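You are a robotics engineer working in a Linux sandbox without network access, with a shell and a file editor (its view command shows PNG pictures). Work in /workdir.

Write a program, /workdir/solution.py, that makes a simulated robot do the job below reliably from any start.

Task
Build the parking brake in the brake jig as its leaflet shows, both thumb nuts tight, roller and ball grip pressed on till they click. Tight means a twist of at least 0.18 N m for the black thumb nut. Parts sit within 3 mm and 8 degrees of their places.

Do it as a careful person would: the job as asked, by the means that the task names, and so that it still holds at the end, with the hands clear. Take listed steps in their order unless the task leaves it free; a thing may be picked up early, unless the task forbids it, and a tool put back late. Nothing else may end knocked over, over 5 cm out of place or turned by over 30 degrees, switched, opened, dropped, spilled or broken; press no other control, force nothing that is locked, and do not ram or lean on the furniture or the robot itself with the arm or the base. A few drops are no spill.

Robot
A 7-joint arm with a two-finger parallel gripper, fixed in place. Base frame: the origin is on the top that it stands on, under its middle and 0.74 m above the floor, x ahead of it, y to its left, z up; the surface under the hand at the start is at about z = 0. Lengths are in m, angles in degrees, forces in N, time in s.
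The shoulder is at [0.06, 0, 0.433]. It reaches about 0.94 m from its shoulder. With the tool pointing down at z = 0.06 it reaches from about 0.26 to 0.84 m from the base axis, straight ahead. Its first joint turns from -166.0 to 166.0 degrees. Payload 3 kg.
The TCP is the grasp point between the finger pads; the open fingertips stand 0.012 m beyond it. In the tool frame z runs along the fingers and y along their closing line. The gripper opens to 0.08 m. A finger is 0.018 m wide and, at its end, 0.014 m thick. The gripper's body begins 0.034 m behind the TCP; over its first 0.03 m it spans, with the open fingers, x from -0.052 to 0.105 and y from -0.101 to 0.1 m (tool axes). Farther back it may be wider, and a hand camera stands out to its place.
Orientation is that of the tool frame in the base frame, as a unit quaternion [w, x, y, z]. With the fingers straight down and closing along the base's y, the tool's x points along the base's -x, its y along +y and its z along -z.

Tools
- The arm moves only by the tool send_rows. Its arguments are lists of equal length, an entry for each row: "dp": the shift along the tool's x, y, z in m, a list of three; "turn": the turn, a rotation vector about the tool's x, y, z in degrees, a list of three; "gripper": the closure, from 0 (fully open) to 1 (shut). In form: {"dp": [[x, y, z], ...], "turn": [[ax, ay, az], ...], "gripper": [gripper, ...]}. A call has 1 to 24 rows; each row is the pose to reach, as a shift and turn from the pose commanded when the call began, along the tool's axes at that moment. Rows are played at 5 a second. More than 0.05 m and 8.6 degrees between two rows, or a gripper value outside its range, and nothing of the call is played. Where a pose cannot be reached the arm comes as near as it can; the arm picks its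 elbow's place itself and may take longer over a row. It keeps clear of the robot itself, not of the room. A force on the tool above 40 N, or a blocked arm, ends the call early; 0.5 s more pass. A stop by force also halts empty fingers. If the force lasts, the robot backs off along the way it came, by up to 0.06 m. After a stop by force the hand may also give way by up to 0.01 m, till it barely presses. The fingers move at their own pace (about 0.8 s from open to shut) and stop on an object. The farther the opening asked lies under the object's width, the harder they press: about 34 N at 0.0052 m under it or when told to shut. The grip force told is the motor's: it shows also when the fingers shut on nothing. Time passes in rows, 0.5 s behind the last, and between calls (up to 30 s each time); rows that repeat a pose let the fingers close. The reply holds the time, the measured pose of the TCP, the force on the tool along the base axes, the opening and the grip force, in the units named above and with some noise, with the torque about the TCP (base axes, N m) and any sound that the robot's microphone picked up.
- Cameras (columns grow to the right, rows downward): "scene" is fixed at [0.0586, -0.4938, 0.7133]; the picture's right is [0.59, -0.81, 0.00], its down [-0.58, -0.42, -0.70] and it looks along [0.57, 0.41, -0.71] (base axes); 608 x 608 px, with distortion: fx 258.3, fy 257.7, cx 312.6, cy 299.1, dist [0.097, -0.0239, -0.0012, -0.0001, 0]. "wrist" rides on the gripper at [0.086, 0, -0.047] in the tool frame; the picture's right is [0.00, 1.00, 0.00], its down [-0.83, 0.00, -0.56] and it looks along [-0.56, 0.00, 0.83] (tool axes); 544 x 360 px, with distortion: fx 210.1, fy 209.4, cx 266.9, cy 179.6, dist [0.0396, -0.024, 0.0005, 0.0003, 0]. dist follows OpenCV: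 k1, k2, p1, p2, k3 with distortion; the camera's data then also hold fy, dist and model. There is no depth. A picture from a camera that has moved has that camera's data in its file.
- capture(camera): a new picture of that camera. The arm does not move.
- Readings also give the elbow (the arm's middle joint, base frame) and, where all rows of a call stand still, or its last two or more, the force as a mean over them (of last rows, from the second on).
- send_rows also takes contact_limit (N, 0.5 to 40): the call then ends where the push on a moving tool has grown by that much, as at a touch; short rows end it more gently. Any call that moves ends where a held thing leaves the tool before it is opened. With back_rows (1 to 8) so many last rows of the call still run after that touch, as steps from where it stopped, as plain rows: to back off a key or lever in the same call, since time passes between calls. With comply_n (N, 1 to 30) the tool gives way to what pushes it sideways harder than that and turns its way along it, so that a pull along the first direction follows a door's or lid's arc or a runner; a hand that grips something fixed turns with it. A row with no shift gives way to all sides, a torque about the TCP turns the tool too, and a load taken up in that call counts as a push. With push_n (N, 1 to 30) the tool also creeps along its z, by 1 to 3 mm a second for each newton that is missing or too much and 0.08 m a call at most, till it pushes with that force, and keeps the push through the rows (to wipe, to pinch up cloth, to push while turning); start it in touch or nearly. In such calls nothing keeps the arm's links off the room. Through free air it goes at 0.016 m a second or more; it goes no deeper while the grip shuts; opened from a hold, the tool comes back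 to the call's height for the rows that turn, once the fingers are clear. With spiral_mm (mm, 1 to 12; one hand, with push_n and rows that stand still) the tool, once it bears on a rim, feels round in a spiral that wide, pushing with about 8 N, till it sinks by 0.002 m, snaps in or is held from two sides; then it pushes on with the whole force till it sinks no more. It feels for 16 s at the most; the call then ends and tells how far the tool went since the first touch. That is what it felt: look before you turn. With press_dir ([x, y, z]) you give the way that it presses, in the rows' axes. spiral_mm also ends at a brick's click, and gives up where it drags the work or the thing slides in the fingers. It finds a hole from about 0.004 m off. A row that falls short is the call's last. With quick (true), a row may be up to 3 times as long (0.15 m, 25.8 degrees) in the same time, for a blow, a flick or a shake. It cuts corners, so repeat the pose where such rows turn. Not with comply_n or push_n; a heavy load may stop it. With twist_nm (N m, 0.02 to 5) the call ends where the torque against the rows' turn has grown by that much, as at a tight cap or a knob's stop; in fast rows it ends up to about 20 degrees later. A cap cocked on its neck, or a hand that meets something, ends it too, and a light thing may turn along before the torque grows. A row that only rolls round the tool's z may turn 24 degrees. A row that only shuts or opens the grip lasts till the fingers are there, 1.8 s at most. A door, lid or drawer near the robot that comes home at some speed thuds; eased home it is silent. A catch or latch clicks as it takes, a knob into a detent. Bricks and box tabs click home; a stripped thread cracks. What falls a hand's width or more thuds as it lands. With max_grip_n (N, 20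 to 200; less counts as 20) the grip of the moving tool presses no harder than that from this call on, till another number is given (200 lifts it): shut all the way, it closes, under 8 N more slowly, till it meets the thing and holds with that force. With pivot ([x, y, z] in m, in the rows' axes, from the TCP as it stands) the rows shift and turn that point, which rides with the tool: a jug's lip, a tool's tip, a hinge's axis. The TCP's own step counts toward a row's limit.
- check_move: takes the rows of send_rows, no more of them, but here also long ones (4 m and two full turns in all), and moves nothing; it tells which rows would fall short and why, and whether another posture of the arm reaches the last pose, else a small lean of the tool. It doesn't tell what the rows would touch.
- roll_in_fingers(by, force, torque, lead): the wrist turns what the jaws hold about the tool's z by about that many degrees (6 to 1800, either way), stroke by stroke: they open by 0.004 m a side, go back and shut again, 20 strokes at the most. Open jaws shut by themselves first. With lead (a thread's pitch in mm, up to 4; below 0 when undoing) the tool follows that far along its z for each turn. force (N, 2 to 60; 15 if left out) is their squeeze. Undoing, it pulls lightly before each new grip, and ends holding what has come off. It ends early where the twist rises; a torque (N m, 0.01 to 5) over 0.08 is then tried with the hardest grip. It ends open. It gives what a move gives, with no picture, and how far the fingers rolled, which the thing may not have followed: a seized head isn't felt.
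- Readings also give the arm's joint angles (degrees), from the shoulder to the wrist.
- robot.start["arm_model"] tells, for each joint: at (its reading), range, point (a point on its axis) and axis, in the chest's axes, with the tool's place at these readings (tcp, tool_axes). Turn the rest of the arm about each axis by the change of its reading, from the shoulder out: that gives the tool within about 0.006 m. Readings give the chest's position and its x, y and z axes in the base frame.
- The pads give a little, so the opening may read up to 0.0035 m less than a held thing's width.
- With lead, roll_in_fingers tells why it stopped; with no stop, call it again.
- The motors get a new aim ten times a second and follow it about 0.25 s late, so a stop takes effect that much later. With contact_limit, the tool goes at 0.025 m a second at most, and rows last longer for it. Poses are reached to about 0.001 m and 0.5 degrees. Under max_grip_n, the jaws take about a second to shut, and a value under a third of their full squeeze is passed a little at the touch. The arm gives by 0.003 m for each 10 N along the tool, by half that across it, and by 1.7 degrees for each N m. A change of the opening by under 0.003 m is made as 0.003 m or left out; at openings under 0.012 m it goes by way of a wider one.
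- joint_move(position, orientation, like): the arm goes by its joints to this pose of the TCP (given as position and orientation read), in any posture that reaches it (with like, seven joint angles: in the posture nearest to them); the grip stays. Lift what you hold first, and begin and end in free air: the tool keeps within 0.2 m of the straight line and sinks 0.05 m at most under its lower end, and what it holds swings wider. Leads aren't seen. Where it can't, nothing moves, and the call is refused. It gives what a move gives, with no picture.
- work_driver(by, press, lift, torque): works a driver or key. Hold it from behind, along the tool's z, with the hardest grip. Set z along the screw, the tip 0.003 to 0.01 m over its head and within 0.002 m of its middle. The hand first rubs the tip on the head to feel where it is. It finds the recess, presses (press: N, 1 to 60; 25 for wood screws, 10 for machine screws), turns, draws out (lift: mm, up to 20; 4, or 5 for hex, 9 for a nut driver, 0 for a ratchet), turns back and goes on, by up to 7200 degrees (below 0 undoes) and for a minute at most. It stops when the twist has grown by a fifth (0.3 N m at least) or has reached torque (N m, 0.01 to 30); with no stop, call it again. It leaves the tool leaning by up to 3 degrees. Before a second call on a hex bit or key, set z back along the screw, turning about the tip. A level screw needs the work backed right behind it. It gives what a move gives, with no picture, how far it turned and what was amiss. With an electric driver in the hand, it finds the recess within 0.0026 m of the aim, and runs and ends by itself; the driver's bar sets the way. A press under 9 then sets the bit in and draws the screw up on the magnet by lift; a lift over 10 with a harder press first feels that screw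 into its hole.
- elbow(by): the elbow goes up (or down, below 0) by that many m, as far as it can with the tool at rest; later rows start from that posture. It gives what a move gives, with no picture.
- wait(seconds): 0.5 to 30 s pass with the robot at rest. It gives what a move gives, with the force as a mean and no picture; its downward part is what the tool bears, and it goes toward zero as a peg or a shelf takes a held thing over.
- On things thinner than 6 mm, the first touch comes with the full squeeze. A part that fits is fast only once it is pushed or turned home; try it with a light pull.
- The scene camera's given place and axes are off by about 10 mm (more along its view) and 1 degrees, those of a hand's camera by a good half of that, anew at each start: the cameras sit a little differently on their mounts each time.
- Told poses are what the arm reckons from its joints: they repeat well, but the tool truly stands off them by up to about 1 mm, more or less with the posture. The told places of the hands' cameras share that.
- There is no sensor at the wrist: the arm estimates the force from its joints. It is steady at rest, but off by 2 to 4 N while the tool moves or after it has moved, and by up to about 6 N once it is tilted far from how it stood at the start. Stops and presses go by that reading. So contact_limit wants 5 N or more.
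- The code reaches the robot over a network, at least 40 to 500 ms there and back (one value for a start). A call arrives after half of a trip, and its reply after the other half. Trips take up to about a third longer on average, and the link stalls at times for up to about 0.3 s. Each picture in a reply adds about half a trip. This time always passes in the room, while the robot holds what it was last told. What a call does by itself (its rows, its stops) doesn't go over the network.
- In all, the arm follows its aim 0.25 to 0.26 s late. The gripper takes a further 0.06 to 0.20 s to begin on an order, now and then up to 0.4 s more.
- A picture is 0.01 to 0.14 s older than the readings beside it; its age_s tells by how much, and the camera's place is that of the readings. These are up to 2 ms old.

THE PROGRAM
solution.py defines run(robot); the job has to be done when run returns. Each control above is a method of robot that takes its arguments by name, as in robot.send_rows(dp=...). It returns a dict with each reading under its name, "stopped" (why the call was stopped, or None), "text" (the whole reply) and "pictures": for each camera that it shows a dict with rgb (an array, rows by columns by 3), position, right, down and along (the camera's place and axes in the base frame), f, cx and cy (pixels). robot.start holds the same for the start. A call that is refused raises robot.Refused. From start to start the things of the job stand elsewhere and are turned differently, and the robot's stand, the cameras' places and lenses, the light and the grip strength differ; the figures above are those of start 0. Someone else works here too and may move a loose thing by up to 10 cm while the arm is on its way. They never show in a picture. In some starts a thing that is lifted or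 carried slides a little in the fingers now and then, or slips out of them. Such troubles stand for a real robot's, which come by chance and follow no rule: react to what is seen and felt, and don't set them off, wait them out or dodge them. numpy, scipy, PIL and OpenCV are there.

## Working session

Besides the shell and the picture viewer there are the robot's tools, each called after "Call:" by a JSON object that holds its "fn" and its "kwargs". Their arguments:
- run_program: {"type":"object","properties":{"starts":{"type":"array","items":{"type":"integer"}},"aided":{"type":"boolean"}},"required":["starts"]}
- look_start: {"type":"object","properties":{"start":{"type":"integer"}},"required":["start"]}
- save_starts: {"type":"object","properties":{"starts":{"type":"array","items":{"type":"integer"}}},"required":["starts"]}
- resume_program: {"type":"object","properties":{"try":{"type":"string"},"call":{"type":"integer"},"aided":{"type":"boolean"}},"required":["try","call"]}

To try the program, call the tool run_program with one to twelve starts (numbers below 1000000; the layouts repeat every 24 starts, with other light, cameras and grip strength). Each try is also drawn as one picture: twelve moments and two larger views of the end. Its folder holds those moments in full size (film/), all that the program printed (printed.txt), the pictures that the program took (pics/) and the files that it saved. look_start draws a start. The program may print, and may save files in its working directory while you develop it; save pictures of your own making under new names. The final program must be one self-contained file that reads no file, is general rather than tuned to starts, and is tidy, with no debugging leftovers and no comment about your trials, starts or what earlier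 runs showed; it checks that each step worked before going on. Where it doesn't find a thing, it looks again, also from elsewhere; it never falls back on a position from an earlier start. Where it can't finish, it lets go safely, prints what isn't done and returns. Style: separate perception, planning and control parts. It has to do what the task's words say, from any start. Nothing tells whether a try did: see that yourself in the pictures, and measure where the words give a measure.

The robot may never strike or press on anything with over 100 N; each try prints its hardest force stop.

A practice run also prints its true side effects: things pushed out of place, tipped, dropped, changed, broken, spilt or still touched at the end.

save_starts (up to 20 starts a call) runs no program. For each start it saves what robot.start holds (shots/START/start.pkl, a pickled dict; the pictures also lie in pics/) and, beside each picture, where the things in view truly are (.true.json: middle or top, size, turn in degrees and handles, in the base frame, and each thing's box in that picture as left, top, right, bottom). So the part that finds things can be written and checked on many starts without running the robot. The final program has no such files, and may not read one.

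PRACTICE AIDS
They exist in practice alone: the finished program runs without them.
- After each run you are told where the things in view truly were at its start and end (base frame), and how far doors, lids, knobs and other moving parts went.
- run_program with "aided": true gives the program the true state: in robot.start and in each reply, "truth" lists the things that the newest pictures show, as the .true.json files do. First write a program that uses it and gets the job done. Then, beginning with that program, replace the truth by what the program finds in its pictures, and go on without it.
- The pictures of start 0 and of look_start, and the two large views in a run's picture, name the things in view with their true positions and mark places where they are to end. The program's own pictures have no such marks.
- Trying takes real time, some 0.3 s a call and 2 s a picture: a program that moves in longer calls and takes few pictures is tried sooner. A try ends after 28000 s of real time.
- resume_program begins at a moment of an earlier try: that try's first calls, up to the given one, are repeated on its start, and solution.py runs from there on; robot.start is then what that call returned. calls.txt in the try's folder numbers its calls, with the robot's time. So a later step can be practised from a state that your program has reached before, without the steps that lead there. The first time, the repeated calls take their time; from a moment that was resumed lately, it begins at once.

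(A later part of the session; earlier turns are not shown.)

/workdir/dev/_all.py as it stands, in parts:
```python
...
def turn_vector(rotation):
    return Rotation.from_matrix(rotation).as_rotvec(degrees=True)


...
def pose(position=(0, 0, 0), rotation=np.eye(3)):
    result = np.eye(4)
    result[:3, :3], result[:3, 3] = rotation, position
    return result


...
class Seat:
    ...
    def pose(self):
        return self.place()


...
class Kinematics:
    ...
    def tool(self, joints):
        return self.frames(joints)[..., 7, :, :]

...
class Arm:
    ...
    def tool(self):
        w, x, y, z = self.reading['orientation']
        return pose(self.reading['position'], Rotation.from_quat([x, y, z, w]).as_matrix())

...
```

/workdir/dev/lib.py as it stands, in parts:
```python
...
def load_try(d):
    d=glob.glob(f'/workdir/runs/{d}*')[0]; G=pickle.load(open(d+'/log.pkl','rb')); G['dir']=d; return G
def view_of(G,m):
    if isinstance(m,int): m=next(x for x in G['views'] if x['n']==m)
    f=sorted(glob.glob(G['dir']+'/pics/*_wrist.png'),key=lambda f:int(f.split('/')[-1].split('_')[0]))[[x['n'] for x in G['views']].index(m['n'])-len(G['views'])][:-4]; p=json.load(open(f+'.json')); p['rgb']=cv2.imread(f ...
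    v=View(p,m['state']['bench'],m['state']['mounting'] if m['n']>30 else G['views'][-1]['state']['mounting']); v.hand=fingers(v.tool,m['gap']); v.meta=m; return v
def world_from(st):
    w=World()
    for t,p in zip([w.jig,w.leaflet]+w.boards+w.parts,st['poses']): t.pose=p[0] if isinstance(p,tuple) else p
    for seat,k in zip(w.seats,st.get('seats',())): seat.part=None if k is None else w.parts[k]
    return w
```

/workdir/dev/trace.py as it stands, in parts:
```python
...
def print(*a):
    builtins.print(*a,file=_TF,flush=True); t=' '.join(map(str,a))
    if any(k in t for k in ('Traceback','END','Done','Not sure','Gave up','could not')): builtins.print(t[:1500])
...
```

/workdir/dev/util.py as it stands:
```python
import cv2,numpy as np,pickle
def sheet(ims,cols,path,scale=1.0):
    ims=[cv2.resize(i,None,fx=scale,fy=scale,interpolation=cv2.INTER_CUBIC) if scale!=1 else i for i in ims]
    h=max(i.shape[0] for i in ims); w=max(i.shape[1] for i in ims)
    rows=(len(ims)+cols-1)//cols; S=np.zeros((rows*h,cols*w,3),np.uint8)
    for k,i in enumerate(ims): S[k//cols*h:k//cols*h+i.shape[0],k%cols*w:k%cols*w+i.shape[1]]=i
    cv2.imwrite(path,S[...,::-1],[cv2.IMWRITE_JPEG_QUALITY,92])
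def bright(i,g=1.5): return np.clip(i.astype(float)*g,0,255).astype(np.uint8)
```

```bash
cd /workdir/dev; cat > calls.py <<'E'
import pickle,sys,numpy as np
np.set_printoptions(suppress=True,linewidth=220,precision=2)
L=pickle.load(open(f'/workdir/runs/{sys.argv[1]}/log.pkl','rb'))
a,b=int(sys.argv[2]),int(sys.argv[3])
for c in L['calls']:
    if a<=c['n']<=b:
        r=c['r']; A=c['a']
        d={k:(np.round(np.array(v)[-1]*(1000 if k=='dp' else 1),2) if k in('dp','turn','gripper') else v) for k,v in A.items() if k not in('position','orientation','like','camera')}
        extra=' / '.join(l for l in r['text'].split('\n') if l.split(':')[0] not in ('time','position','orientation','force','moment','finger_gap','gripper_force','joint angles','elbow','chest position','chest axes','truth') and not l.startswith('joints allow'))
        print(c['n'],c['name'],f"t{r.get('time',0):.1f}",len(A.get('dp',[])),*[f'{k}={v}' for k,v in d.items()],'p',np.array(r.get('position',[0]))*1000,'F',np.array(r.get('force',[0])),f"gap {r.get('finger_gap',0)*1000:.1f} gf {r.get('gripper_force',0)}", extra[:int(sys.argv[4]) if len(sys.argv)>4 else 150] if c['name']!='capture' else '')
E
python3 calls.py 023_start115 584 594; echo; python3 calls.py 023_start115 605 615 400; echo;  python3 calls.py 023_start115 661 671
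```

```text
584 capture t0.0 0 p [0] F [0] gap 0.0 gf 0 
585 send_rows t1049.3 1 dp=[0. 0. 0.] turn=[0. 0. 0.] gripper=0.66 p [653.1 192.8 133.2] F [ 0.3 -0.6 -0.6] gap 26.7 gf 0.1 mean force: [0.23, -0.48, -0.72]
586 joint_move t1053.2 0 p [655.2 234.9 100.7] F [1.  0.8 0.5] gap 26.7 gf 0.0 
587 wait t1054.2 0 seconds=0.5 p [655.2 234.8 100.6] F [0.9 1.1 0.4] gap 26.7 gf 0.1 mean force: [1.01, 0.93, 0.55]
588 capture t0.0 0 p [0] F [0] gap 0.0 gf 0 
589 send_rows t1057.4 12 dp=[45.33  0.31 12.84] turn=[-0.   -0.02  0.05] gripper=0.66 contact_limit=9 p [632.1 194.3  95.8] F [ 1.2  2.2 -0.3] gap 26.7 gf 0.1 
590 send_rows t1060.2 11 dp=[-6.95 -0.   39.39] turn=[0. 0. 0.] gripper=0.66 contact_limit=9 p [631.8 194.1  55.8] F [ 1.3  1.2 -1.1] gap 26.7 gf 0.0 
591 send_rows t1062.8 10 dp=[-2.6  -0.   14.77] turn=[-0.  0. -0.] gripper=0.66 contact_limit=7 p [631.8 194.1  40.4] F [ 0.8  1.5 -0.7] gap 26.7 gf 0.0 
592 send_rows t1063.8 1 dp=[0. 0. 0.] turn=[0. 0. 0.] gripper=1.0 p [632.2 194.8  42.3] F [1.3 3.2 3.2] gap 0.0 gf 24.3 mean force: [1.35, 1.99, 2.25]
593 send_rows t1064.9 1 dp=[0. 0. 0.] turn=[0. 0. 0.] gripper=0.66 p [631.2 193.6  40. ] F [ 1.2  2.5 -0.6] gap 27.0 gf 0.1 mean force: [1.44, 2.66, 0.86]
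594 send_rows t1068.3 14 dp=[  9.55   0.   -54.16] turn=[-0.  0. -0.] gripper=0.66 contact_limit=20 p [631.5 193.4  95.7] F [0.1 1.7 0.1] gap 27.0 gf 0.1 

605 capture t0.0 0 p [0] F [0] gap 0.0 gf 0 
606 send_rows t1091.4 1 dp=[0. 0. 0.] turn=[0. 0. 0.] gripper=0.66 p [620.4 211.7 133.9] F [ 0.5  1.8 -0.2] gap 27.0 gf 0.0 mean force: [0.54, 1.66, -0.07]
607 joint_move t1094.0 0 p [679.2 191.   99.9] F [-0.9  0.3  0.1] gap 27.0 gf 0.1 
608 wait t1095.1 0 seconds=0.5 p [679.3 190.9 100.2] F [-0.6  0.2  0.2] gap 27.0 gf 0.1 mean force: [-0.66, 0.17, 0.22]
609 capture t0.0 0 p [0] F [0] gap 0.0 gf 0 
610 send_rows t1098.2 12 dp=[46.   -0.03 13.18] turn=[-0.01 -0.02  0.06] gripper=0.66 contact_limit=9 p [631.2 192.7  95.3] F [-0.3  0.5 -1.5] gap 27.0 gf 0.0 
611 send_rows t1100.8 10 dp=[-6.95 -0.   39.39] turn=[ 0.  0. -0.] gripper=0.66 contact_limit=9 p [632.  192.8  55.3] F [-0.3  1.7  0.2] gap 27.0 gf 0.0 
612 send_rows t1103.4 10 dp=[-2.6  -0.   14.77] turn=[-0.  0. -0.] gripper=0.66 contact_limit=7 p [631.3 192.6  40.5] F [-0.8  2.3  1.2] gap 27.0 gf 0.1 
613 send_rows t1104.5 1 dp=[0. 0. 0.] turn=[0. 0. 0.] gripper=1.0 p [631.9 193.7  42.3] F [-0.2  2.1 -0.1] gap 0.0 gf 24.4 mean force: [-0.98, 2.89, 3.51] / stops so far: 1, the hardest at 40 N / stopped in row 1: the force on the tool passed its limit at 40 N (the readings are from after the stop); the commanded pose is now the measured one
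614 send_rows t1105.7 1 dp=[0. 0. 0.] turn=[0. 0. 0.] gripper=0.66 p [631.8 193.8  42.2] F [-0.3  2.3 -0.4] gap 27.0 gf 0.1 mean force: [-0.27, 2.2, -0.21] / stops so far: 1, the hardest at 40 N
615 send_rows t1109.1 14 dp=[  9.4   -0.69 -52.04] turn=[0.05 0.11 0.11] gripper=0.66 contact_limit=20 p [631.8 192.9  95.6] F [ 1.   2.2 -1.6] gap 27.0 gf 0.1 stops so far: 1, the hardest at 40 N

661 capture t0.0 0 p [0] F [0] gap 0.0 gf 0 
662 send_rows t1189.0 1 dp=[0. 0. 0.] turn=[0. 0. 0.] gripper=0.36 p [748.3 178.2 131. ] F [-0.4  2.5 -2.2] gap 51.6 gf 0.0 mean force: [-0.12, 2.68, -2.18] / stops so far: 1, the hardest at 40 N
663 joint_move t1195.1 0 p [781.3 146.8  96.7] F [-1.9 -0.4 -0.6] gap 51.6 gf 0.0 stops so far: 1, the hardest at 40 N
664 wait t1196.2 0 seconds=0.5 p [781.4 146.7  96.8] F [-1.8 -0.1 -0.8] gap 51.6 gf 0.0 mean force: [-1.82, -0.28, -0.74] / stops so far: 1, the hardest at 40 N
665 capture t0.0 0 p [0] F [0] gap 0.0 gf 0 
666 send_rows t1199.9 15 dp=[57.77 -0.09  5.42] turn=[ 0.01  0.   -0.17] gripper=0.36 contact_limit=9 p [727.2 167.6  92.1] F [1.4 2.4 0.6] gap 51.6 gf 0.1 stops so far: 1, the hardest at 40 N
667 send_rows t1202.7 11 dp=[ 0. -0. 40.] turn=[ 0.  0. -0.] gripper=0.36 contact_limit=9 p [727.1 167.8  51.1] F [ 1.5 -0.1  0.4] gap 51.6 gf 0.0 stops so far: 1, the hardest at 40 N
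668 send_rows t1205.3 10 dp=[ 0. -0. 15.] turn=[ 0. -0.  0.] gripper=0.36 contact_limit=7 p [727.  167.6  36.5] F [ 0.4  0.6 -0.6] gap 51.6 gf 0.0 stops so far: 1, the hardest at 40 N
669 send_rows t1206.5 1 dp=[0. 0. 0.] turn=[0. 0. 0.] gripper=1.0 p [727.  167.8  36.6] F [ 0.3  0.7 -1. ] gap 0.0 gf 23.6 mean force: [0.44, 0.56, -0.8] / stops so far: 1, the hardest at 40 N
670 send_rows t1207.8 1 dp=[0. 0. 0.] turn=[0. 0. 0.] gripper=0.36 p [727.  167.8  36.6] F [ 0.5  0.5 -0.9] gap 51.3 gf 0.1 mean force: [0.42, 0.52, -0.85] / stops so far: 1, the hardest at 40 N
671 send_rows t1211.2 14 dp=[ -0.   0. -55.] turn=[0. 0. 0.] gripper=0.36 contact_limit=20 p [727.2 168.   91.6] F [0.8 1.3 0. ] gap 51.3 gf 0.1 stops so far: 1, the hardest at 40 N
```

```bash
cd /workdir; cat src/e1_arm.py; cat dev/v1.py
```

```text
# ======================================================================================================================
# Control: the arm
# ======================================================================================================================

class Arm:
    """The robot's calls in terms of poses. aim is the pose that the robot was last told to hold, and clicks counts the
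    clicks and snaps that it has heard."""
    FULL_GAP = 0.08

    def __init__(self, robot):
        self.robot, self.reading, self.clicks = robot, robot.start, 0
        self.aim, self.closure = self.tool, 1 - self.gap / self.FULL_GAP

    @property
    def tool(self):
        w, x, y, z = self.reading['orientation']
        return pose(self.reading['position'], Rotation.from_quat([x, y, z, w]).as_matrix())

    @property
    def joints(self):
        return np.array(self.reading['joint angles'])

    @property
    def gap(self):
        return self.reading['finger_gap']

    @property
    def force(self):
        return np.array(self.reading['force'])

    def call(self, name, **arguments):
        """Makes a call; tells why it was stopped, or None."""
        try:
            self.reading = getattr(self.robot, name)(**arguments)
        except self.robot.Refused as refusal:
            raise Refusal(f'the robot refused a move ({refusal})') from refusal
        self.clicks += any(sound in str(self.reading.get('heard')) for sound in ('click', 'snap'))
        if 'left the tool' in (self.reading['stopped'] or ''):
            self.aim = self.tool
            raise Trouble('a part slipped out of the fingers')
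        return self.reading['stopped']

    def picture(self):
        return self.robot.capture(camera='wrist')['pictures']['wrist']

    def rest(self, seconds=0.5):
        self.call('wait', seconds=seconds)

    def rows(self, tools, **options):
        """Plays up to 24 poses of the tool that lie on a line; tells whether the call was stopped."""
        start, steps = self.aim, inverse(self.aim) @ np.asarray(tools)
        stopped = self.call('send_rows', dp=steps[:, :3, 3].tolist(), turn=turn_vector(steps[:, :3, :3]).tolist(),
                            gripper=[self.closure] * len(steps), **options)
        way, gone = (frame[:3, 3] - start[:3, 3] for frame in (tools[-1], self.tool))
        self.aim = blend(start, tools[-1], np.clip(gone @ way / max(way @ way, 1e-9), 0, 1)) if stopped else tools[-1]
        if 'the measured one' in self.reading['text']:
            self.aim = self.tool
        return bool(stopped)

    def line(self, target, step=0.015, **options):
        """Moves the tool along a straight line, step by step; tells whether it was stopped on the way."""
        distance, angle = apart(self.aim, target)
        count = int(np.ceil(max(distance / step, angle / 5, 1)))
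        tools = [blend(self.aim, target, k / count) for k in range(1, count + 1)]
        return any(self.rows(tools[k:k + 24], **options) for k in range(0, count, 24))

    def set_gap(self, gap):
        self.closure = float(np.clip(1 - gap / self.FULL_GAP, 0, 1))
        self.rows([self.aim])

    def swing(self, tool, joints):
        x, y, z, w = Rotation.from_matrix(tool[:3, :3]).as_quat().tolist()
        stopped = self.call('joint_move', position=tool[:3, 3].tolist(), orientation=[w, x, y, z], like=joints.tolist())
        self.aim = self.tool if stopped else tool
        if stopped:
            raise Trouble('the arm was stopped on its way')

    def roll(self, **options):
        """Turns what the fingers hold about the tool's z. Tells how far, and why it stopped, or None."""
        stopped = self.call('roll_in_fingers', **options)
        self.aim, self.closure = self.tool, float(np.clip(1 - self.gap / self.FULL_GAP, 0, 1))
        return abs(self.reading.get('fingers rolled', 0)), stopped

    def ease(self):
        """Gives way until the tool hardly presses any more."""
        strain = self.tool[:3, 3] - self.aim[:3, 3]
        if np.linalg.norm(strain) > 1 * MM:
            self.rows([shifted(self.aim, strain)])
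"""v1.py TRY n1 n2 .. : views nearest to those calls with the believed world drawn"""
from lib import *
G=load_try(sys.argv[1]); ims=[]
for n in sys.argv[2:]:
    m=min(G['views'],key=lambda m:abs(m['n']-int(n))); v=view_of(G,m); w=world_from(m['state'])
    items=[(p.body,p.pose) for p in w.parts if p.pose is not None and p is not (w.parts[m['state']['held']] if m['state']['held'] is not None else None)]
    if m['state']['held'] is not None: items.append((w.parts[m['state']['held']].body,v.tool@m['state']['held_at']))
    z=float(os.environ.get('Z',1.2)); c=tuple(map(int,os.environ.get('C','0,0,544,360').split(',')))
    im=draw(v,items,scale=z,crop=c) if os.environ.get('D') else cv2.resize(bright(v.rgb[c[1]:c[3],c[0]:c[2]],1.4),None,fx=z,fy=z,interpolation=cv2.INTER_CUBIC)
    cv2.putText(im,f"{m['n']} {m['tags'][-1] if m['tags'] else ''}",(4,14),0,.5,(255,255,0),1); ims.append(im)
k=int(os.environ.get('K',2))
while len(ims)%k: ims.append(ims[0]*0)
cv2.imwrite('v/a.png',np.vstack([np.hstack(ims[i:i+k]) for i in range(0,len(ims),k)])[...,::-1])
```

```bash
cd /workdir/dev; python3 calls.py 023_start115 551 555; python3 calls.py 023_start115 631 635;  python3 calls.py 023_start115 439 444; cat ../src/d3_grips.py
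```

```text
551 send_rows t985.9 15 dp=[58.02 -0.57  5.53] turn=[ 0.   -0.02  0.05] gripper=0.66 contact_limit=9 p [609.5 142.3  89.8] F [0.8 1.2 0.1] gap 26.7 gf 0.0 
552 send_rows t988.5 10 dp=[ 0. -0. 40.] turn=[-0. -0.  0.] gripper=0.66 contact_limit=9 p [609.1 142.3  49.8] F [0.8 2.3 1.2] gap 26.7 gf 0.1 
553 send_rows t991.1 10 dp=[ 0.  0. 15.] turn=[-0. -0.  0.] gripper=0.66 contact_limit=7 p [609.  142.4  35. ] F [0.8 1.2 1.3] gap 26.7 gf 0.1 
554 send_rows t992.1 1 dp=[0. 0. 0.] turn=[0. 0. 0.] gripper=1.0 p [609.  142.4  35. ] F [1.  1.2 1.4] gap 16.8 gf 31.1 mean force: [0.93, 1.23, 1.26]
555 send_rows t995.5 14 dp=[ -0.   0. -55.] turn=[-0.  0. -0.] gripper=1.0 contact_limit=20 p [608.5 142.   89.7] F [-0.1  1.1 -0.8] gap 16.8 gf 30.9 
631 send_rows t1136.9 10 dp=[-6.95  0.   39.39] turn=[ 0. -0. -0.] gripper=0.66 contact_limit=9 p [629.6 192.6  55.6] F [-0.5 -0.6  0.6] gap 27.0 gf 0.1 stops so far: 1, the hardest at 40 N
632 send_rows t1139.5 10 dp=[-2.6   0.   14.77] turn=[-0.  0. -0.] gripper=0.66 contact_limit=7 p [628.9 193.   39.5] F [0.6 0.5 1. ] gap 27.0 gf 0.1 stops so far: 1, the hardest at 40 N
633 send_rows t1140.7 1 dp=[0. 0. 0.] turn=[0. 0. 0.] gripper=1.0 p [629.  193.1  39.8] F [0.7 0.6 1.2] gap 16.5 gf 30.5 mean force: [0.67, 0.44, 1.08] / stops so far: 1, the hardest at 40 N
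634 send_rows t1144.1 14 dp=[  9.55  -0.   -54.16] turn=[-0.  0. -0.] gripper=1.0 contact_limit=20 p [629.5 192.9  95.2] F [-0.1  1.6 -0.4] gap 16.5 gf 31.5 stops so far: 1, the hardest at 40 N
635 wait t1145.2 0 seconds=0.5 p [629.5 193.   95.1] F [-0.1  1.6 -0.3] gap 16.5 gf 30.5 mean force: [-0.03, 1.44, -0.3] / stops so far: 1, the hardest at 40 N
439 send_rows t815.1 15 dp=[57.6  -0.14  4.96] turn=[ 0.   -0.    0.05] gripper=0.69 contact_limit=9 p [690.8 107.6  91.2] F [ 0.1  0.8 -0.5] gap 26.1 gf 0.1 
440 send_rows t817.9 11 dp=[-0.  0. 40.] turn=[-0. -0.  0.] gripper=0.69 contact_limit=9 p [690.2 107.8  51.6] F [-0.1 -0.2 -1.7] gap 26.1 gf 0.1 
441 send_rows t820.5 10 dp=[-0.  0. 15.] turn=[-0. -0.  0.] gripper=0.69 contact_limit=7 p [690.7 107.9  36.6] F [-0.5  2.5 -1.6] gap 26.1 gf 0.0 
442 send_rows t821.5 1 dp=[0. 0. 0.] turn=[0. 0. 0.] gripper=1.0 p [690.6 107.9  36.5] F [-0.7  2.5 -2. ] gap 14.5 gf 31.0 mean force: [-0.58, 2.49, -1.79]
443 send_rows t824.9 14 dp=[  0.  -0. -55.] turn=[ 0.  0. -0.] gripper=1.0 contact_limit=20 p [690.7 107.7  91.5] F [ 0.5  2.8 -1. ] gap 14.5 gf 31.1 
444 wait t825.9 0 seconds=0.5 p [690.8 107.7  91.5] F [ 0.6  2.7 -0.9] gap 14.5 gf 31.0 mean force: [0.47, 2.77, -0.95]


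# ======================================================================================================================
# Planning: grips, and where to take and put a part
# ======================================================================================================================

# Where a part can be held: the place (mm), the closing line, the width there (mm) and what speaks against it.
SITES = {
    'mount': [((40, 32, 22), EY, 35.7, 0), ((46, 42, 25), EX, 31.8, 1.5), ((46, 40, 16.75), EZ, 33.5, 2),
              ((16, 0, 3.8), EY, 28, 2)],
    'bush': [((0, 0, 9), EY, 11.8, 0), ((0, 0, 12.5), EY, 11.8, 0.3), ((0, 0, 1.5), EY, 20, 2)],
    'lever': [((x, 0, 4.9), EY, 18, cost) for x, cost in ((-21, 0), (-32, 0.3), (-45, 0.8), (-60, 1.5), (20, 1))]
    + [((-35, 0, 4.9), EZ, 9.8, 1), ((-95, 0, 18), EX, 7.1, 3)],
    'shoe arm': [((x, 0, 4.9), EY, 18, cost) for x, cost in ((21, 0), (31, 0.3), (43, 0.8), (55, 1.5))]
    + [((24, 0, 4.9), EZ, 9.8, 1)] + [((72, 0, 33), turn(EZ, yaw) @ EX, 9.8, 2) for yaw in range(0, 180, 30)],
    'link': [((x, 0, 3.4), EY, 16, cost) for x, cost in ((23.3, 0), (15, 0.1), (8, 0.3), (2, 1))]
    + [((23.3, 0, 3.4), EX, 62.6, 2), ((23.3, 0, 3.4), EZ, 6.8, 1)],
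    'collar': [((0, 0, 5.35), EY, 17.8, 0)],
    'cover': [((x, -8, 2.85), EY, 42, cost) for x, cost in ((28, 0), (25, 0.1), (22.5, 0.3))]
    + [((28, -4, 2.85), EZ, 5.7, 1)],
    'thumb nut': [((0, 0, 13.5), EY, 25.6, 0)],
    'roller': [((0, 0, z), EY, 22, cost) for z, cost in ((23, 0.2), (31, 0), (38, 0.1))] + [((0, 0, 22.75), EZ, 45.5, 1)],
    'ball grip': [((0, 0, 21.1), turn(EX, slant) @ EY, 31.4, abs(slant) / 20) for slant in (0, -17, 17, -34, 34)]
    + [((0, 0, 18.4), EZ, 36.8, 2)]}


def lean_of(tools):
    """How far tools lean from pointing straight down."""
    return np.degrees(np.arccos(np.clip(-tools[..., 2, 2], -1, 1)))


def likeness_of(tools, tool):
    """From 0 to 1: how nearly the tool poses are that one."""
    return ramp(np.linalg.norm((tools - tool) * (1, 1, 1, 40), axis=(1, 2)), 1, 0)


class Grips:
    """The proper ways to hold a sort of part: tool poses in the part's frame, the widths held and costs."""
    DEPTHS = np.array([0, 3, 5, 7, 8, 9, 10, 11, 12]) * MM

    def __init__(self, kind):
        rows = [row for site in SITES[kind.name] for row in self._at_site(kind, *site)]
        self.frames, self.widths, self.costs = map(np.array, zip(*rows))

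    def _at_site(self, kind, place, closing, width, cost):
        place, width = np.array(place) * MM, width * MM
        x, z = np.meshgrid(*[np.arange(-25, 25.1, 0.7) * MM] * 2)
        plane, rows = np.c_[x.ravel(), 0 * x.ravel(), z.ravel()], []
        upright = align(EY, closing) @ DOWN

        def within(y):
            return plane[kind.body.distance(place + (plane + y * EY) @ upright.T) < 0]

        faces = [within(side * (width / 2 - 0.4 * MM)) for side in (1, -1)]
        bulges = np.vstack([within(side * (width / 2 + 0.7 * MM)) for side in (1, -1)])
        for tilt, depth in itertools.product(range(0, 360, 10), self.DEPTHS):
            def on_pad(points, margin, back):
                local = points @ turn(EY, tilt) + depth * EZ
                return np.sum((np.abs(local[:, 0]) < 8.5 * MM + margin) & (local[:, 2] < 11.5 * MM + margin)
                              & (local[:, 2] > -back))

            if not on_pad(bulges, 1.3 * MM, 1):
                rows.append((upright @ turn(EY, tilt), depth, min(on_pad(face, 0, 5.5 * MM) for face in faces)))
        most = max(area for *_, area in rows)
        for (axes, depth, area), half_turn in itertools.product(rows, [0] if kind.round else [0, 180]):
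            if area > 0.3 * most:
                yield (pose(place - depth * axes[:, 2], axes @ turn(EZ, half_turn)), width,
                       cost + 2.5 * (1 - area / most) ** 2 + 20 * abs(depth - 3 * MM))


def pinched(part, tools):
    """How the pads would meet a part from any tool poses: those poses centred on it, the widths held, and costs that
    are infinite unless both pads bear on faces that nearly oppose each other."""
    points, normals = apply(part.pose, part.kind.faces[0]), part.kind.faces[1] @ part.pose[:3, :3].T
    x, y, z = np.moveaxis((points - tools[:, None, :3, 3]).astype(np.float32) @ tools[:, :3, :3].astype(np.float32), 2, 0)
    facing, inset, sides = tools[:, :3, 1] @ normals.T, np.minimum(9 * MM - np.abs(x), 12 * MM - z), []
    for side in (1, -1):
        first = np.where(inset > -1 * MM, side * y, -0.1).max(1)
        bearing = (inset > 1.5 * MM) & (z > -6 * MM) & (side * facing > 0.88) & (side * y > first[:, None] - 2 * MM)
        count = np.maximum(bearing.sum(1), 1e-3)
        sides.append([first, count] + [np.sum(bearing * value, 1) / count for value in (x + 1j * z, side * facing)])
    firsts, counts, places, squareness = map(np.array, zip(*sides))
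    widths, slant = firsts.sum(0), np.abs(places[0] - places[1]) / (firsts.sum(0) + 8 * MM)
    lever = np.linalg.norm(np.cross(part.centre - tools[:, :3, 3], tools[:, :3, 1]), axis=1)
    costs = 4 / np.sqrt(counts.min(0)) + 12 * (2 - squareness.sum(0)) + 30 * slant ** 2 + 70 * lever
    return (shifted(tools, (firsts[0] - firsts[1])[:, None] / 2 * tools[:, :3, 1]), widths,
            np.where((counts.min(0) > 1) & (slant < 0.33) & (widths < 0.074), costs, np.inf))


class Reach:
    """A tool pose at a part or a place, the opening of the fingers there, the poses on the way from there into the
    open, and the arm's posture in the open."""

    def __init__(self, tool, gap, way, joints):
        self.tool, self.gap, self.way, self.joints = tool, gap, way, joints


class Taking:
    """A plan to take a part: the reach with open fingers, the way out with the part, the width held, and whether the
    grip is a mere pinch that serves to put the part down somewhere better."""

    def __init__(self, reach, way_out, width, pinch):
        self.reach, self.way_out, self.width, self.pinch = reach, way_out, width, pinch


class Planner:
    """Chooses how to take a part and how to put it on its seat or aside."""
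    RISE, LET_GO, SNUG, OPEN = 0.055, 5 * MM, 0.7 * MM, 9 * MM
    LEAN_LIMITS = ((62, 42, 16), (50, 35, 12), (40, 28, 8), (25, 20, 4), (0, 0, 0))

    def __init__(self, pilot):
        self.pilot, self.grips = pilot, {name: Grips(KINDS[name]) for name in SITES}
        self.failures, self.random = [], np.random.default_rng(1)

    def rate(self, room, tools, gaps):
        """Costs and postures for the open hand to be at the tool poses; the cost is infinite where it can't."""
        gaps, costs, joints = np.broadcast_to(gaps, len(tools)), np.full(len(tools), np.inf), np.zeros((len(tools), 7))
        free = np.flatnonzero(room.for_hand(tools, gaps) > self.SNUG)
        above = room.for_hand(shifted(tools[free], 4 * MM * EZ), gaps[free])
        joints[free], costs[free] = self.pilot.postures(room, tools[free], self.RISE)
        costs[free] = 0.7 * costs[free] + 3 * ramp(above, 4.5 * MM, 0) ** 2 + (lean_of(tools[free]) / 45) ** 2
        costs += 8 * ~self.pilot.kinematics.is_easy(joints, 180)
        for failure in self.failures:
            costs += 2 * likeness_of(tools, failure)
        return costs, joints

    def ways_out(self, tool):
        low, high = shifted(tool, 0.012 * EZ), shifted(tool, self.RISE * EZ)
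        steps = [0.04 * turn(EZ, angle) @ unit(tool[:3, 3] * (1, 1, 0)) for angle in (0, 45, -45, 90, -90, 135, -135, 180)]
        return ([[high], [low, shifted(low, -self.RISE * tool[:3, 2])]] + [[high, shifted(high, step)] for step in steps]
                + [[low, shifted(low, step), shifted(high, step)] for step in steps]
                + [[low, shifted(high, 1.8 * step + 0.03 * EZ)] for step in steps]
                + [[shifted(tool, share * step + 1 * MM * EZ), shifted(high, share * step)]
                   for share in (0.25, 0.7) for step in steps])

    def reach(self, room, tool, gap, joints, ways, load=None, berth=OPEN):
        """The first of the ways that ends with this berth and is free for the hand, the arm and a load (its kind
        and its pose in the tool)."""
        for way, roomy in zip(ways, room.for_hand(np.array([way[-1] for way in ways]), gap) > berth):
            if not roomy:
                continue
            tools = np.array([tool] + [shifted(a, share * (b - a)[:3, 3]) for a, b in zip([tool] + way, way)
                                       for share in np.linspace(0, 1, 2 + int(apart(a, b)[0] / 0.005))[1:]])
            if room.for_hand(tools[1:], gap).min() < self.SNUG:
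                continue
            free = room.for_load(load[0], tools @ load[1]) if load else np.ones(1)
            if free.min() < min(free[0], 0) - 1.2 * MM or free[-1] < 2 * MM:
                continue
            top = self.pilot.follow(room, joints, list(tools[4::4]) + way[-1:])
            if top is not None and room.for_arm(self.pilot.kinematics, top) > berth:
                return Reach(tool, gap, way, top)
        return None

    def overlook(self, room, reach):
        """Lets the way in begin where the camera looks nearly straight down on the grip, if there is room."""
        top = reach.way[-1]
        aside = (reach.tool[:3, 3] - apply(top, CAMERA[:3, 3])) * (1, 1, 0)
        aside *= np.clip(1 - 0.03 / np.linalg.norm(aside), 0, 0.7)
        tools = np.array([shifted(top, share * (aside + 0.01 * EZ)) for share in np.linspace(0.2, 1, 5)])
        joints = self.pilot.follow(room, reach.joints, tools) if room.for_hand(tools, reach.gap).min() > 0.015 else None
        if joints is not None and self.pilot.kinematics.is_easy(joints) and room.for_arm(self.pilot.kinematics, joints) > 0.015:
            reach.joints = joints
        return reach

    def seatings(self, room, kind, seat, grips, widths):
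        """For each grip: the cost of the best way to set the part on its seat, with the tool's pose, the posture and
        the height above the seat at which the hand has to let go."""
        tools = kind.likenesses(seat.pose, 30 if len(grips) > 1 else 5)[:, None] @ grips
        best = [(np.inf, None, None, 0)] * len(grips)
        for short in (0,) if seat.fixing else (0, 2 * MM, 4 * MM):
            wanted = (lean_of(tools) <= seat.lean) & [cost > 600 * short + 0.5 for cost, *_ in best]
            index, chosen = np.nonzero(wanted)[1], shifted(tools[wanted], short * EZ)
            costs, joints = self.rate(room, chosen, widths[index] + self.LET_GO)
            costs += 600 * short + (lean_of(chosen) / 15) ** 2 + (seat.fixing == 'screw') * ((joints[:, 6] + 45) / 90) ** 2
            for k, *option in zip(index, costs, chosen, joints):
                best[k] = min(best[k], (*option, short), key=lambda entry: entry[0])
        return best

    def set_downs(self, body, grips, width):
        """Tool poses over the origin that set the part down as nearly upright as the hand allows, with their costs.
        Where the hand reaches lower than the part, that has to drop the rest of the way."""
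        ups, costs, best = grips[:, 2, :3], np.full(len(grips), np.inf), np.tile(np.eye(4), (len(grips), 1, 1))
        pitch, roll = np.degrees(np.arctan2(ups[:, 0], -ups[:, 2])), np.degrees(np.arcsin(np.clip(ups[:, 1], -1, 1)))
        tips = FINGER.corners + (width + self.LET_GO) / 2 * EY
        tips, corners = np.vstack([tips, tips * (1, -1, 1)]), body.corners[::3]
        for ahead, back, side in self.LEAN_LIMITS:
            p, r = np.radians(np.clip(pitch, -back, ahead)), np.radians(np.clip(roll, -side, side))
            up = np.c_[np.sin(p) * np.cos(r), np.sin(r), -np.cos(p) * np.cos(r)]
            own_up = np.einsum('nij,nj->ni', grips[:, :3, :3], up)
            bottom = (own_up @ corners.T).min(1)
            lowest = np.minimum((up @ tips.T).min(1), (up @ PALM.corners.T).min(1) - Room.PALM_MARGIN)
            tilt, lean = (np.degrees(np.arccos(np.clip(value, -1, 1))) for value in (np.sum(up * ups, 1), -up[:, 2]))
            height = np.sum(own_up * grips[:, :3, 3], 1) - bottom
            drop = np.maximum(1.3 * MM - lowest - height, 0)
            cost = (ramp(tilt, 2, 16) * (7 + 150 * (own_up @ body.centre - bottom)) + 7 * ramp(tilt, 100, 125)
                    + tilt / 40 + (lean / 40) ** 2 + 2 * drop / MM)
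            better, across = cost < costs, unit(np.cross(up, EX))
            best[better, :3, :3] = np.stack([np.cross(across, up), across, up], 1)[better]
            costs[better], best[better, 2, 3] = cost[better], (height + drop)[better]
        return costs, best

    def proper_grips(self, world, room, part, seat, spare):
        """Tool poses that hold a part properly, the widths held, the postures, and the costs till it is on its seat."""
        grips = self.grips[part.name]
        tools = part.kind.likenesses(part.pose)[:, None] @ grips.frames
        wanted = (lean_of(tools) < 62) & (np.abs(tools[..., 2, 1]) < 0.45) & (tools[..., 2, 3] > 0.008)
        index, tools = np.nonzero(wanted)[1], tools[wanted]
        costs, postures = self.rate(room, tools, np.minimum(grips.widths[index] + spare, 0.08))
        index, tools, postures, costs = (array[costs < np.inf] for array in (index, tools, postures, costs))
        if len(index):
            used, same = np.unique(index, return_inverse=True)
            onward = 6 + self.set_downs(part.body, grips.frames[used], grips.widths[used].max())[0]
            if seat:
                direct = self.seatings(Room(world.shapes([part])), part.kind, seat, grips.frames[used], grips.widths[used])
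                onward = np.minimum(onward, [cost for cost, *_ in direct])
            costs += grips.costs[index] + onward[same]
        return tools, grips.widths[index], postures, costs

    def pinches(self, room, part, spare):
        """The same for mere pinches, which are bred from random ones."""
        def rate(centres, rotations):
            tools, widths, costs = pinched(part, poses(centres, rotations))
            sound = (costs < np.inf) & (lean_of(tools) < 65)
            tools, gaps, rates = tools[sound], widths[sound] + spare, np.full(len(centres), -np.inf)
            lack = np.maximum(self.SNUG - room.for_hand(tools, gaps), 0)
            here = 25 + 2 * lack / MM
            here[lack == 0] = np.minimum(self.rate(room, tools[lack == 0], gaps[lack == 0])[0], 25)
            rates[sound] = -costs[sound] - here
            return rates

        random, tries = self.random, 15000
        leans, spins = random.normal(size=(tries, 3)) * (0.45, 0.45, 0), np.outer(random.uniform(0, 2 * np.pi, tries), EZ)
        rotations = (Rotation.from_rotvec(leans) * Rotation.from_rotvec(spins)).as_matrix() @ DOWN
        on_pad = random.uniform((-7, 0, 3), (7, 0, 10.5), (tries, 3)) * MM
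        centres = apply(part.pose, random.choice(part.kind.faces[0], tries)) - np.einsum('nij,nj->ni', rotations, on_pad)
        found = climb(rate, centres, rotations, (3 * MM,) * 3 + (0.15,) * 3, 8, 1500, kept=30)
        tools, widths, costs = pinched(part, np.array([tool for _, tool in found]))
        here, postures = self.rate(room, tools, widths + spare)
        return tools, widths, postures, costs + here + self.set_downs(part.body, inverse(part.pose) @ tools, widths.max())[0] / 3

    def taking(self, world, part, seat, joints):
        """The best way to take a part, for its seat if it can go straight there; or None."""
        room, others = Room(world.shapes()), Room(world.shapes([part]))
        for spare, pinch in ((9 * MM, False), (5 * MM, False), (6 * MM, True), (3 * MM, True)):
            tools, widths, postures, costs = (self.pinches(room, part, spare) if pinch else
                                              self.proper_grips(world, room, part, seat, spare))
            costs = costs + 0.2 * self.pilot.travel(postures, joints)
            for _ in range(15):
                if not np.any(costs < np.inf):
                    break
                k = costs.argmin()
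                ways, gap = self.ways_out(tools[k]), min(widths[k] + spare, 0.08)
                reach = self.reach(room, tools[k], gap, postures[k], ways)
                out = reach and self.reach(others, tools[k], widths[k], postures[k], ways,
                                           (part.kind, inverse(tools[k]) @ part.pose))
                if out and self.pilot.route(room, joints, self.overlook(room, reach).joints, gap):
                    reach.cost = costs[k]
                    return Taking(reach, out.way, widths[k], pinch)
                costs += 6 * likeness_of(tools, tools[k])
                costs[k] = np.inf
        return None

    def seating(self, room, part, seat, held_at, width):
        """The way to put the held part on its seat, and the height above it at which to let go."""
        cost, tool, joints, short = self.seatings(room, part.kind, seat, inverse(held_at)[None], np.array([width]))[0]
        if cost == np.inf:
            return None, 0
        ways = [[shifted(tool, (seat.entry + rise - short) * EZ)] for rise in (0.02, 0.03, 0.045, 0.012)]
        reaches = (self.reach(room, tool, width + self.LET_GO, joints, ways, berth=berth) for berth in (self.OPEN, 0))
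        return next(filter(None, reaches), None), short

    def parking(self, room, part, held_at, width, spots, joints):
        """The way to put the held part down on one of the spots of bare bench. One that won't stand upright there
        points to where the hand can lean over its top, to stand it up next time."""
        options = [self.set_downs(part.body, flip @ inverse(held_at)[None], width) for flip in part.kind.flips]
        tool = min(options, key=lambda option: option[0][0])[1][0]
        frame, spins = tool @ held_at, np.array([flat_pose(0, 0, 0, yaw) for yaw in range(0, 360, 30)])
        tool = shifted(tool, -apply(frame, part.body.centre) * (1, 1, 0))
        lying = 12 < angle_between(frame[:3, 2], EZ) < 168
        leaning = pose(0.02 * EZ, turn(EZ, np.degrees(np.arctan2(frame[1, 2], frame[0, 2]))) @ turn(EY, 50) @ DOWN)
        spare = room.tree.query(spots)[0] - part.body.radius
        bearing = np.abs(np.linalg.norm(spots[:, :2], axis=1) - 0.5)
        worth = 5 * ramp(spare, 0.13, 0.01) + (bearing / 0.12) ** 2 + 2 * np.linalg.norm(spots - part.centre, axis=1)
        chosen = np.argsort(worth + 100 * (spare < 0.01))[:75:3]
        places = (np.array([pose(spot) for spot in spots[chosen]])[:, None] @ spins).reshape(-1, 4, 4)
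        tools = places @ tool
        costs, postures = self.rate(room, tools, width + self.LET_GO)
        costs += 0.5 * self.pilot.travel(postures, joints) + np.repeat(worth[chosen], len(spins))
        if lying:
            costs += 1.5 * np.minimum(self.rate(room, places @ leaning, 0.04)[0], 8)
        for k in np.argsort(costs)[:np.sum(costs < np.inf)][:60]:
            reach = self.reach(room, tools[k], width + self.LET_GO, postures[k], self.ways_out(tools[k]))
            if reach and self.pilot.route(room, joints, reach.joints, width, (part.body, held_at)):
                return reach
        return None
```

```bash
cd /workdir/dev; cat lib.py | head -80; cat > t50.py <<'E'
from lib import *
G=load_try('023_start115')
d=G['states'][661]
w=world_from(d)
for t in [w.jig,w.leaflet]+w.boards+w.parts:
    print(t.name, None if t.pose is None else (t.pose[:3,3]*1000).round(1), None if t.pose is None else turn_vector(t.pose[:3,:3]).round(1))
print(d['mounting'], d['bench'])
for m in G['views']:
    if 430<m['n']<445 or 655<m['n']<670:
        v=view_of(G,m); print(m['n'], (m['tool'][:3,3]-v.tool[:3,3])*1000)
E
OMP_NUM_THREADS=1 python3 t50.py
```

```text
import sys,glob,pickle,time,os
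sys.path[:0]=['/workdir/dev']
from util import *
_src=''.join(open(f).read() for f in sorted(glob.glob('/workdir/src/*.py')))
open('/workdir/dev/_all.py','w').write(_src)
from _all import *
np.set_printoptions(suppress=True,linewidth=170,precision=2)
def survey(s): return pickle.load(open(glob.glob(f'/workdir/runs/0[01][09]_start{s}/log.pkl')[0],'rb'))
def show(T): return f"{np.round(T[:3,3]*1000,2)} rv {np.round(turn_vector(T[:3,:3]),2)}"
COL=dict(bench=(70,100,140),wood=(200,170,110),green=(0,130,0),blue=(0,0,255),red=(255,0,0),orange=(255,130,0),black=(0,0,0),grey=(255,255,255))
def classmap(v):
    L=np.stack([v.likeness(m) for m in COL]+[np.full(v.rgb.shape[:2],.3)],2)
    return (L/L.sum(2,keepdims=True))**2@np.array(list(COL.values())+[(255,0,255)])/((L/L.sum(2,keepdims=True))**2).sum(2,keepdims=True)
def draw(v,items,scale=4,margin=8,gain=1.5,crop=None,size=None,others=()):
    U=[]
    for body,T in items:
        idx=body.outline(apply(inverse(T),v.eye),T[2,:3],3000)[0]; P=apply(T,body.edge_points[idx]); U.append(v.project(P)[0][v.sees(P,others)])
    U=np.vstack(U)
    if crop: x0,y0,x1,y1=crop
    elif not len(U): x0,y0,x1,y1=0,0,*v.rgb.shape[1::-1]
    else: x0,y0=np.maximum(U.min(0)-margin,0).astype(int); x1,y1=np.minimum(U.max(0)+margin,v.rgb.shape[1::-1]).astype(int)
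    if size: scale=size/max(x1-x0,y1-y0)
    im=cv2.resize(bright(v.rgb[y0:y1,x0:x1],gain),None,fx=scale,fy=scale,interpolation=cv2.INTER_CUBIC); w=2 if scale>2.5 else 1
    for u in U:
        x,y=np.round((u-[x0,y0]+.5)*scale-.5-(w-1)/2).astype(int); im[max(y,0):max(y+w,0),max(x,0):max(x+w,0)]=(255,255,0)
    return im
def ray(v,u):
    K=np.array([[v.focal[0],0,v.centre[0]],[0,v.focal[1],v.centre[1]],[0,0,1]])
    x=cv2.undistortPoints(np.array([[u]],float),K,v.distortion)[0,0]
    return v.eye,v.pose[:3,:3]@unit([x[0],x[1],1])
def tri(obs):
    A=np.zeros((3,3));b=np.zeros(3)
    for v,u in obs:
        o,d=ray(v,u); M=np.eye(3)-np.outer(d,d); A+=M; b+=M@o
    return np.linalg.solve(A,b)
def onplane(v,u,J,axis,val):
    o,d=ray(v,u); o=apply(inverse(J),o); d=d@J[:3,:3]; return (o+d*(val/1000-o[axis])/d[axis])*1000
def fit_dims(make,dims,groups,free,reaches=(2,1.5,1,1,1),dsig=1.5):
    """groups: [T,views,slack(,others)] one pose each"""
    d0=dict(dims); dims=dict(dims); nf=len(free); n=nf+6*len(groups); acc=np.zeros(n)
    L=np.diag(1/np.r_[[dsig]*nf,np.concatenate([g[2] for g in groups])]**2)
    for reach in reaches:
        so=make(dims); body=Body(so,surface_step=.05); D=[]
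        for k in free:
            s2=make({**dims,k:dims[k]+0.02}); disp=np.zeros_like(body.edge_points)
            for j,(a,b) in enumerate(zip(so,s2)):
                sel=body.edge_solid==j
                if not sel.any() or (a.corners.shape==b.corners.shape and np.allclose(a.corners,b.corners,atol=1e-9)): continue
                N=body.edge_normals[sel]; P=body.edge_points[sel]; off=np.zeros((len(P),2))
                for f in (0,1):
                    pl=b.planes[(N[:,f]@b.planes[:,:3].T).argmax(1)]; off[:,f]=-((P*pl[:,:3]).sum(1)+pl[:,3])
                    pl=a.planes[(N[:,f]@a.planes[:,:3].T).argmax(1)]; off[:,f]+=((P*pl[:,:3]).sum(1)+pl[:,3])
                disp[sel]=np.einsum('nij,nj->ni',np.linalg.pinv(N),off)/0.02
            D.append(disp)
        D=np.stack(D,1); from scipy.spatial import cKDTree; tree=cKDTree(body.edge_points); H=L.copy(); b=-L@acc
        for j,g in enumerate(groups):
            T=g[0]
            for v in g[1]:
                o=Outline(v,body,T,g[3] if len(g)>3 else (),2000)
                if not len(o.points): continue
                P,A,d,w,_=o.match(T,reach); J=np.zeros((len(P),n)); J[:,:nf]=np.einsum('nfi,ni->nf',D[tree.query(o.points)[1]],A@T[:3,:3])
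                J[:,nf+6*j:nf+6*j+6]=motion_rates(P,A,T[:3,3]); H+=J.T@(J*w[:,None]); b+=J.T@(w*d)
        st=np.linalg.solve(H,b); acc+=st
        for k,x in zip(free,st): dims[k]+=x
        for j,g in enumerate(groups): g[0]=nudged(g[0],st[nf+6*j:nf+6*j+6],g[0][:3,3])
    print({k:round(float(dims[k]),2) for k in free})
    return dims,Body(make(dims),surface_step=.05)
TN={'mount':'studded brake mount','bush':'flanged bronze bush','lever':'long blue brake lever','shoe arm':'silver shoe arm','link':'orange toggle link','collar':'white nylon collar','cover':'grey brake cover','thumb nut':'black thumb nut','roller':'fluted shoe roller','ball grip':'red ball grip','first board':'first brake kitting board','second board':'second brake kitting board','leaflet':'brake leaflet'}
def truth_of(L):
    d={}
    for l in L:
        for t in l['truth'] or []: d[t['name'],tuple(np.round(t['centre'],2))]=t
    return list(d.values())
def err(kind,T,truth):
    c=apply(T,kind.body.centre); ts=[t for t in truth if t['name']==TN[kind.name]]
    if not ts: return 999,0,0
    t=min(ts,key=lambda t:np.linalg.norm(c-t['centre'])); tilt=angle_between(T[:3,2],EZ)
    return np.linalg.norm(c-t['centre'])*1000,tilt,t['tilt']
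def survey2(s):
    J,X,b,n,L=pickle.load(open(sorted(glob.glob(f'/workdir/runs/*_start{s}/log.pkl'))[-1],'rb'))
jig [471.6 234.6   0. ] [-0. -0. -0.]
leaflet [414.4 495.9  -0.1] [-0.  -0.  -0.5]
first board [246.1 244.5  -0.1] [-0.  -0.  -0.1]
second board [708.6 198.1   0.1] [ -0.   -0.  -21.8]
link [485.4 226.1  35. ] [ -0.   -0.  -33.4]
cover [706.2 184.8  18. ] [  0.   -0.  -21.7]
collar [461.7 241.3  36. ] [-0.  -0.  -2.7]
collar [517.7 238.7  36. ] [-0.  -0.  -2.7]
lever [461.  242.2  25. ] [  0.   0. -34.]
ball grip [684.1 380.2  11.3] [-58.3  63.6  69.7]
bush [461.7 241.3  22. ] [-0.  -0.  -2.7]
bush [517.7 238.7  22. ] [-0.  -0.  -2.7]
mount [461.7 241.3  14. ] [-0.  -0.  -2.7]
roller [476.7 402.9  10.2] [-7.2 90.5 -9.6]
thumb nut [531.5 -95.8   4.5] [  -0.    -0.1 -100.2]
thumb nut [328.2 426.2   0. ] [  -0.     0.  -123.2]
shoe arm [517.7 239.5  25. ] [ -0.   -0.  -79.3]
[[ 1.   -0.    0.01  0.  ]
 [ 0.    1.    0.    0.01]
 [-0.01 -0.    1.   -0.02]
 [ 0.    0.    0.    1.  ]] [ 80.67  93.57 105.43]
434 [1.86 1.39 4.35]
438 [ 1.45 -0.56  5.01]
657 [-2.21  1.    4.33]
661 [2.23 1.31 4.39]
665 [-1.98  0.71  4.8 ]
```

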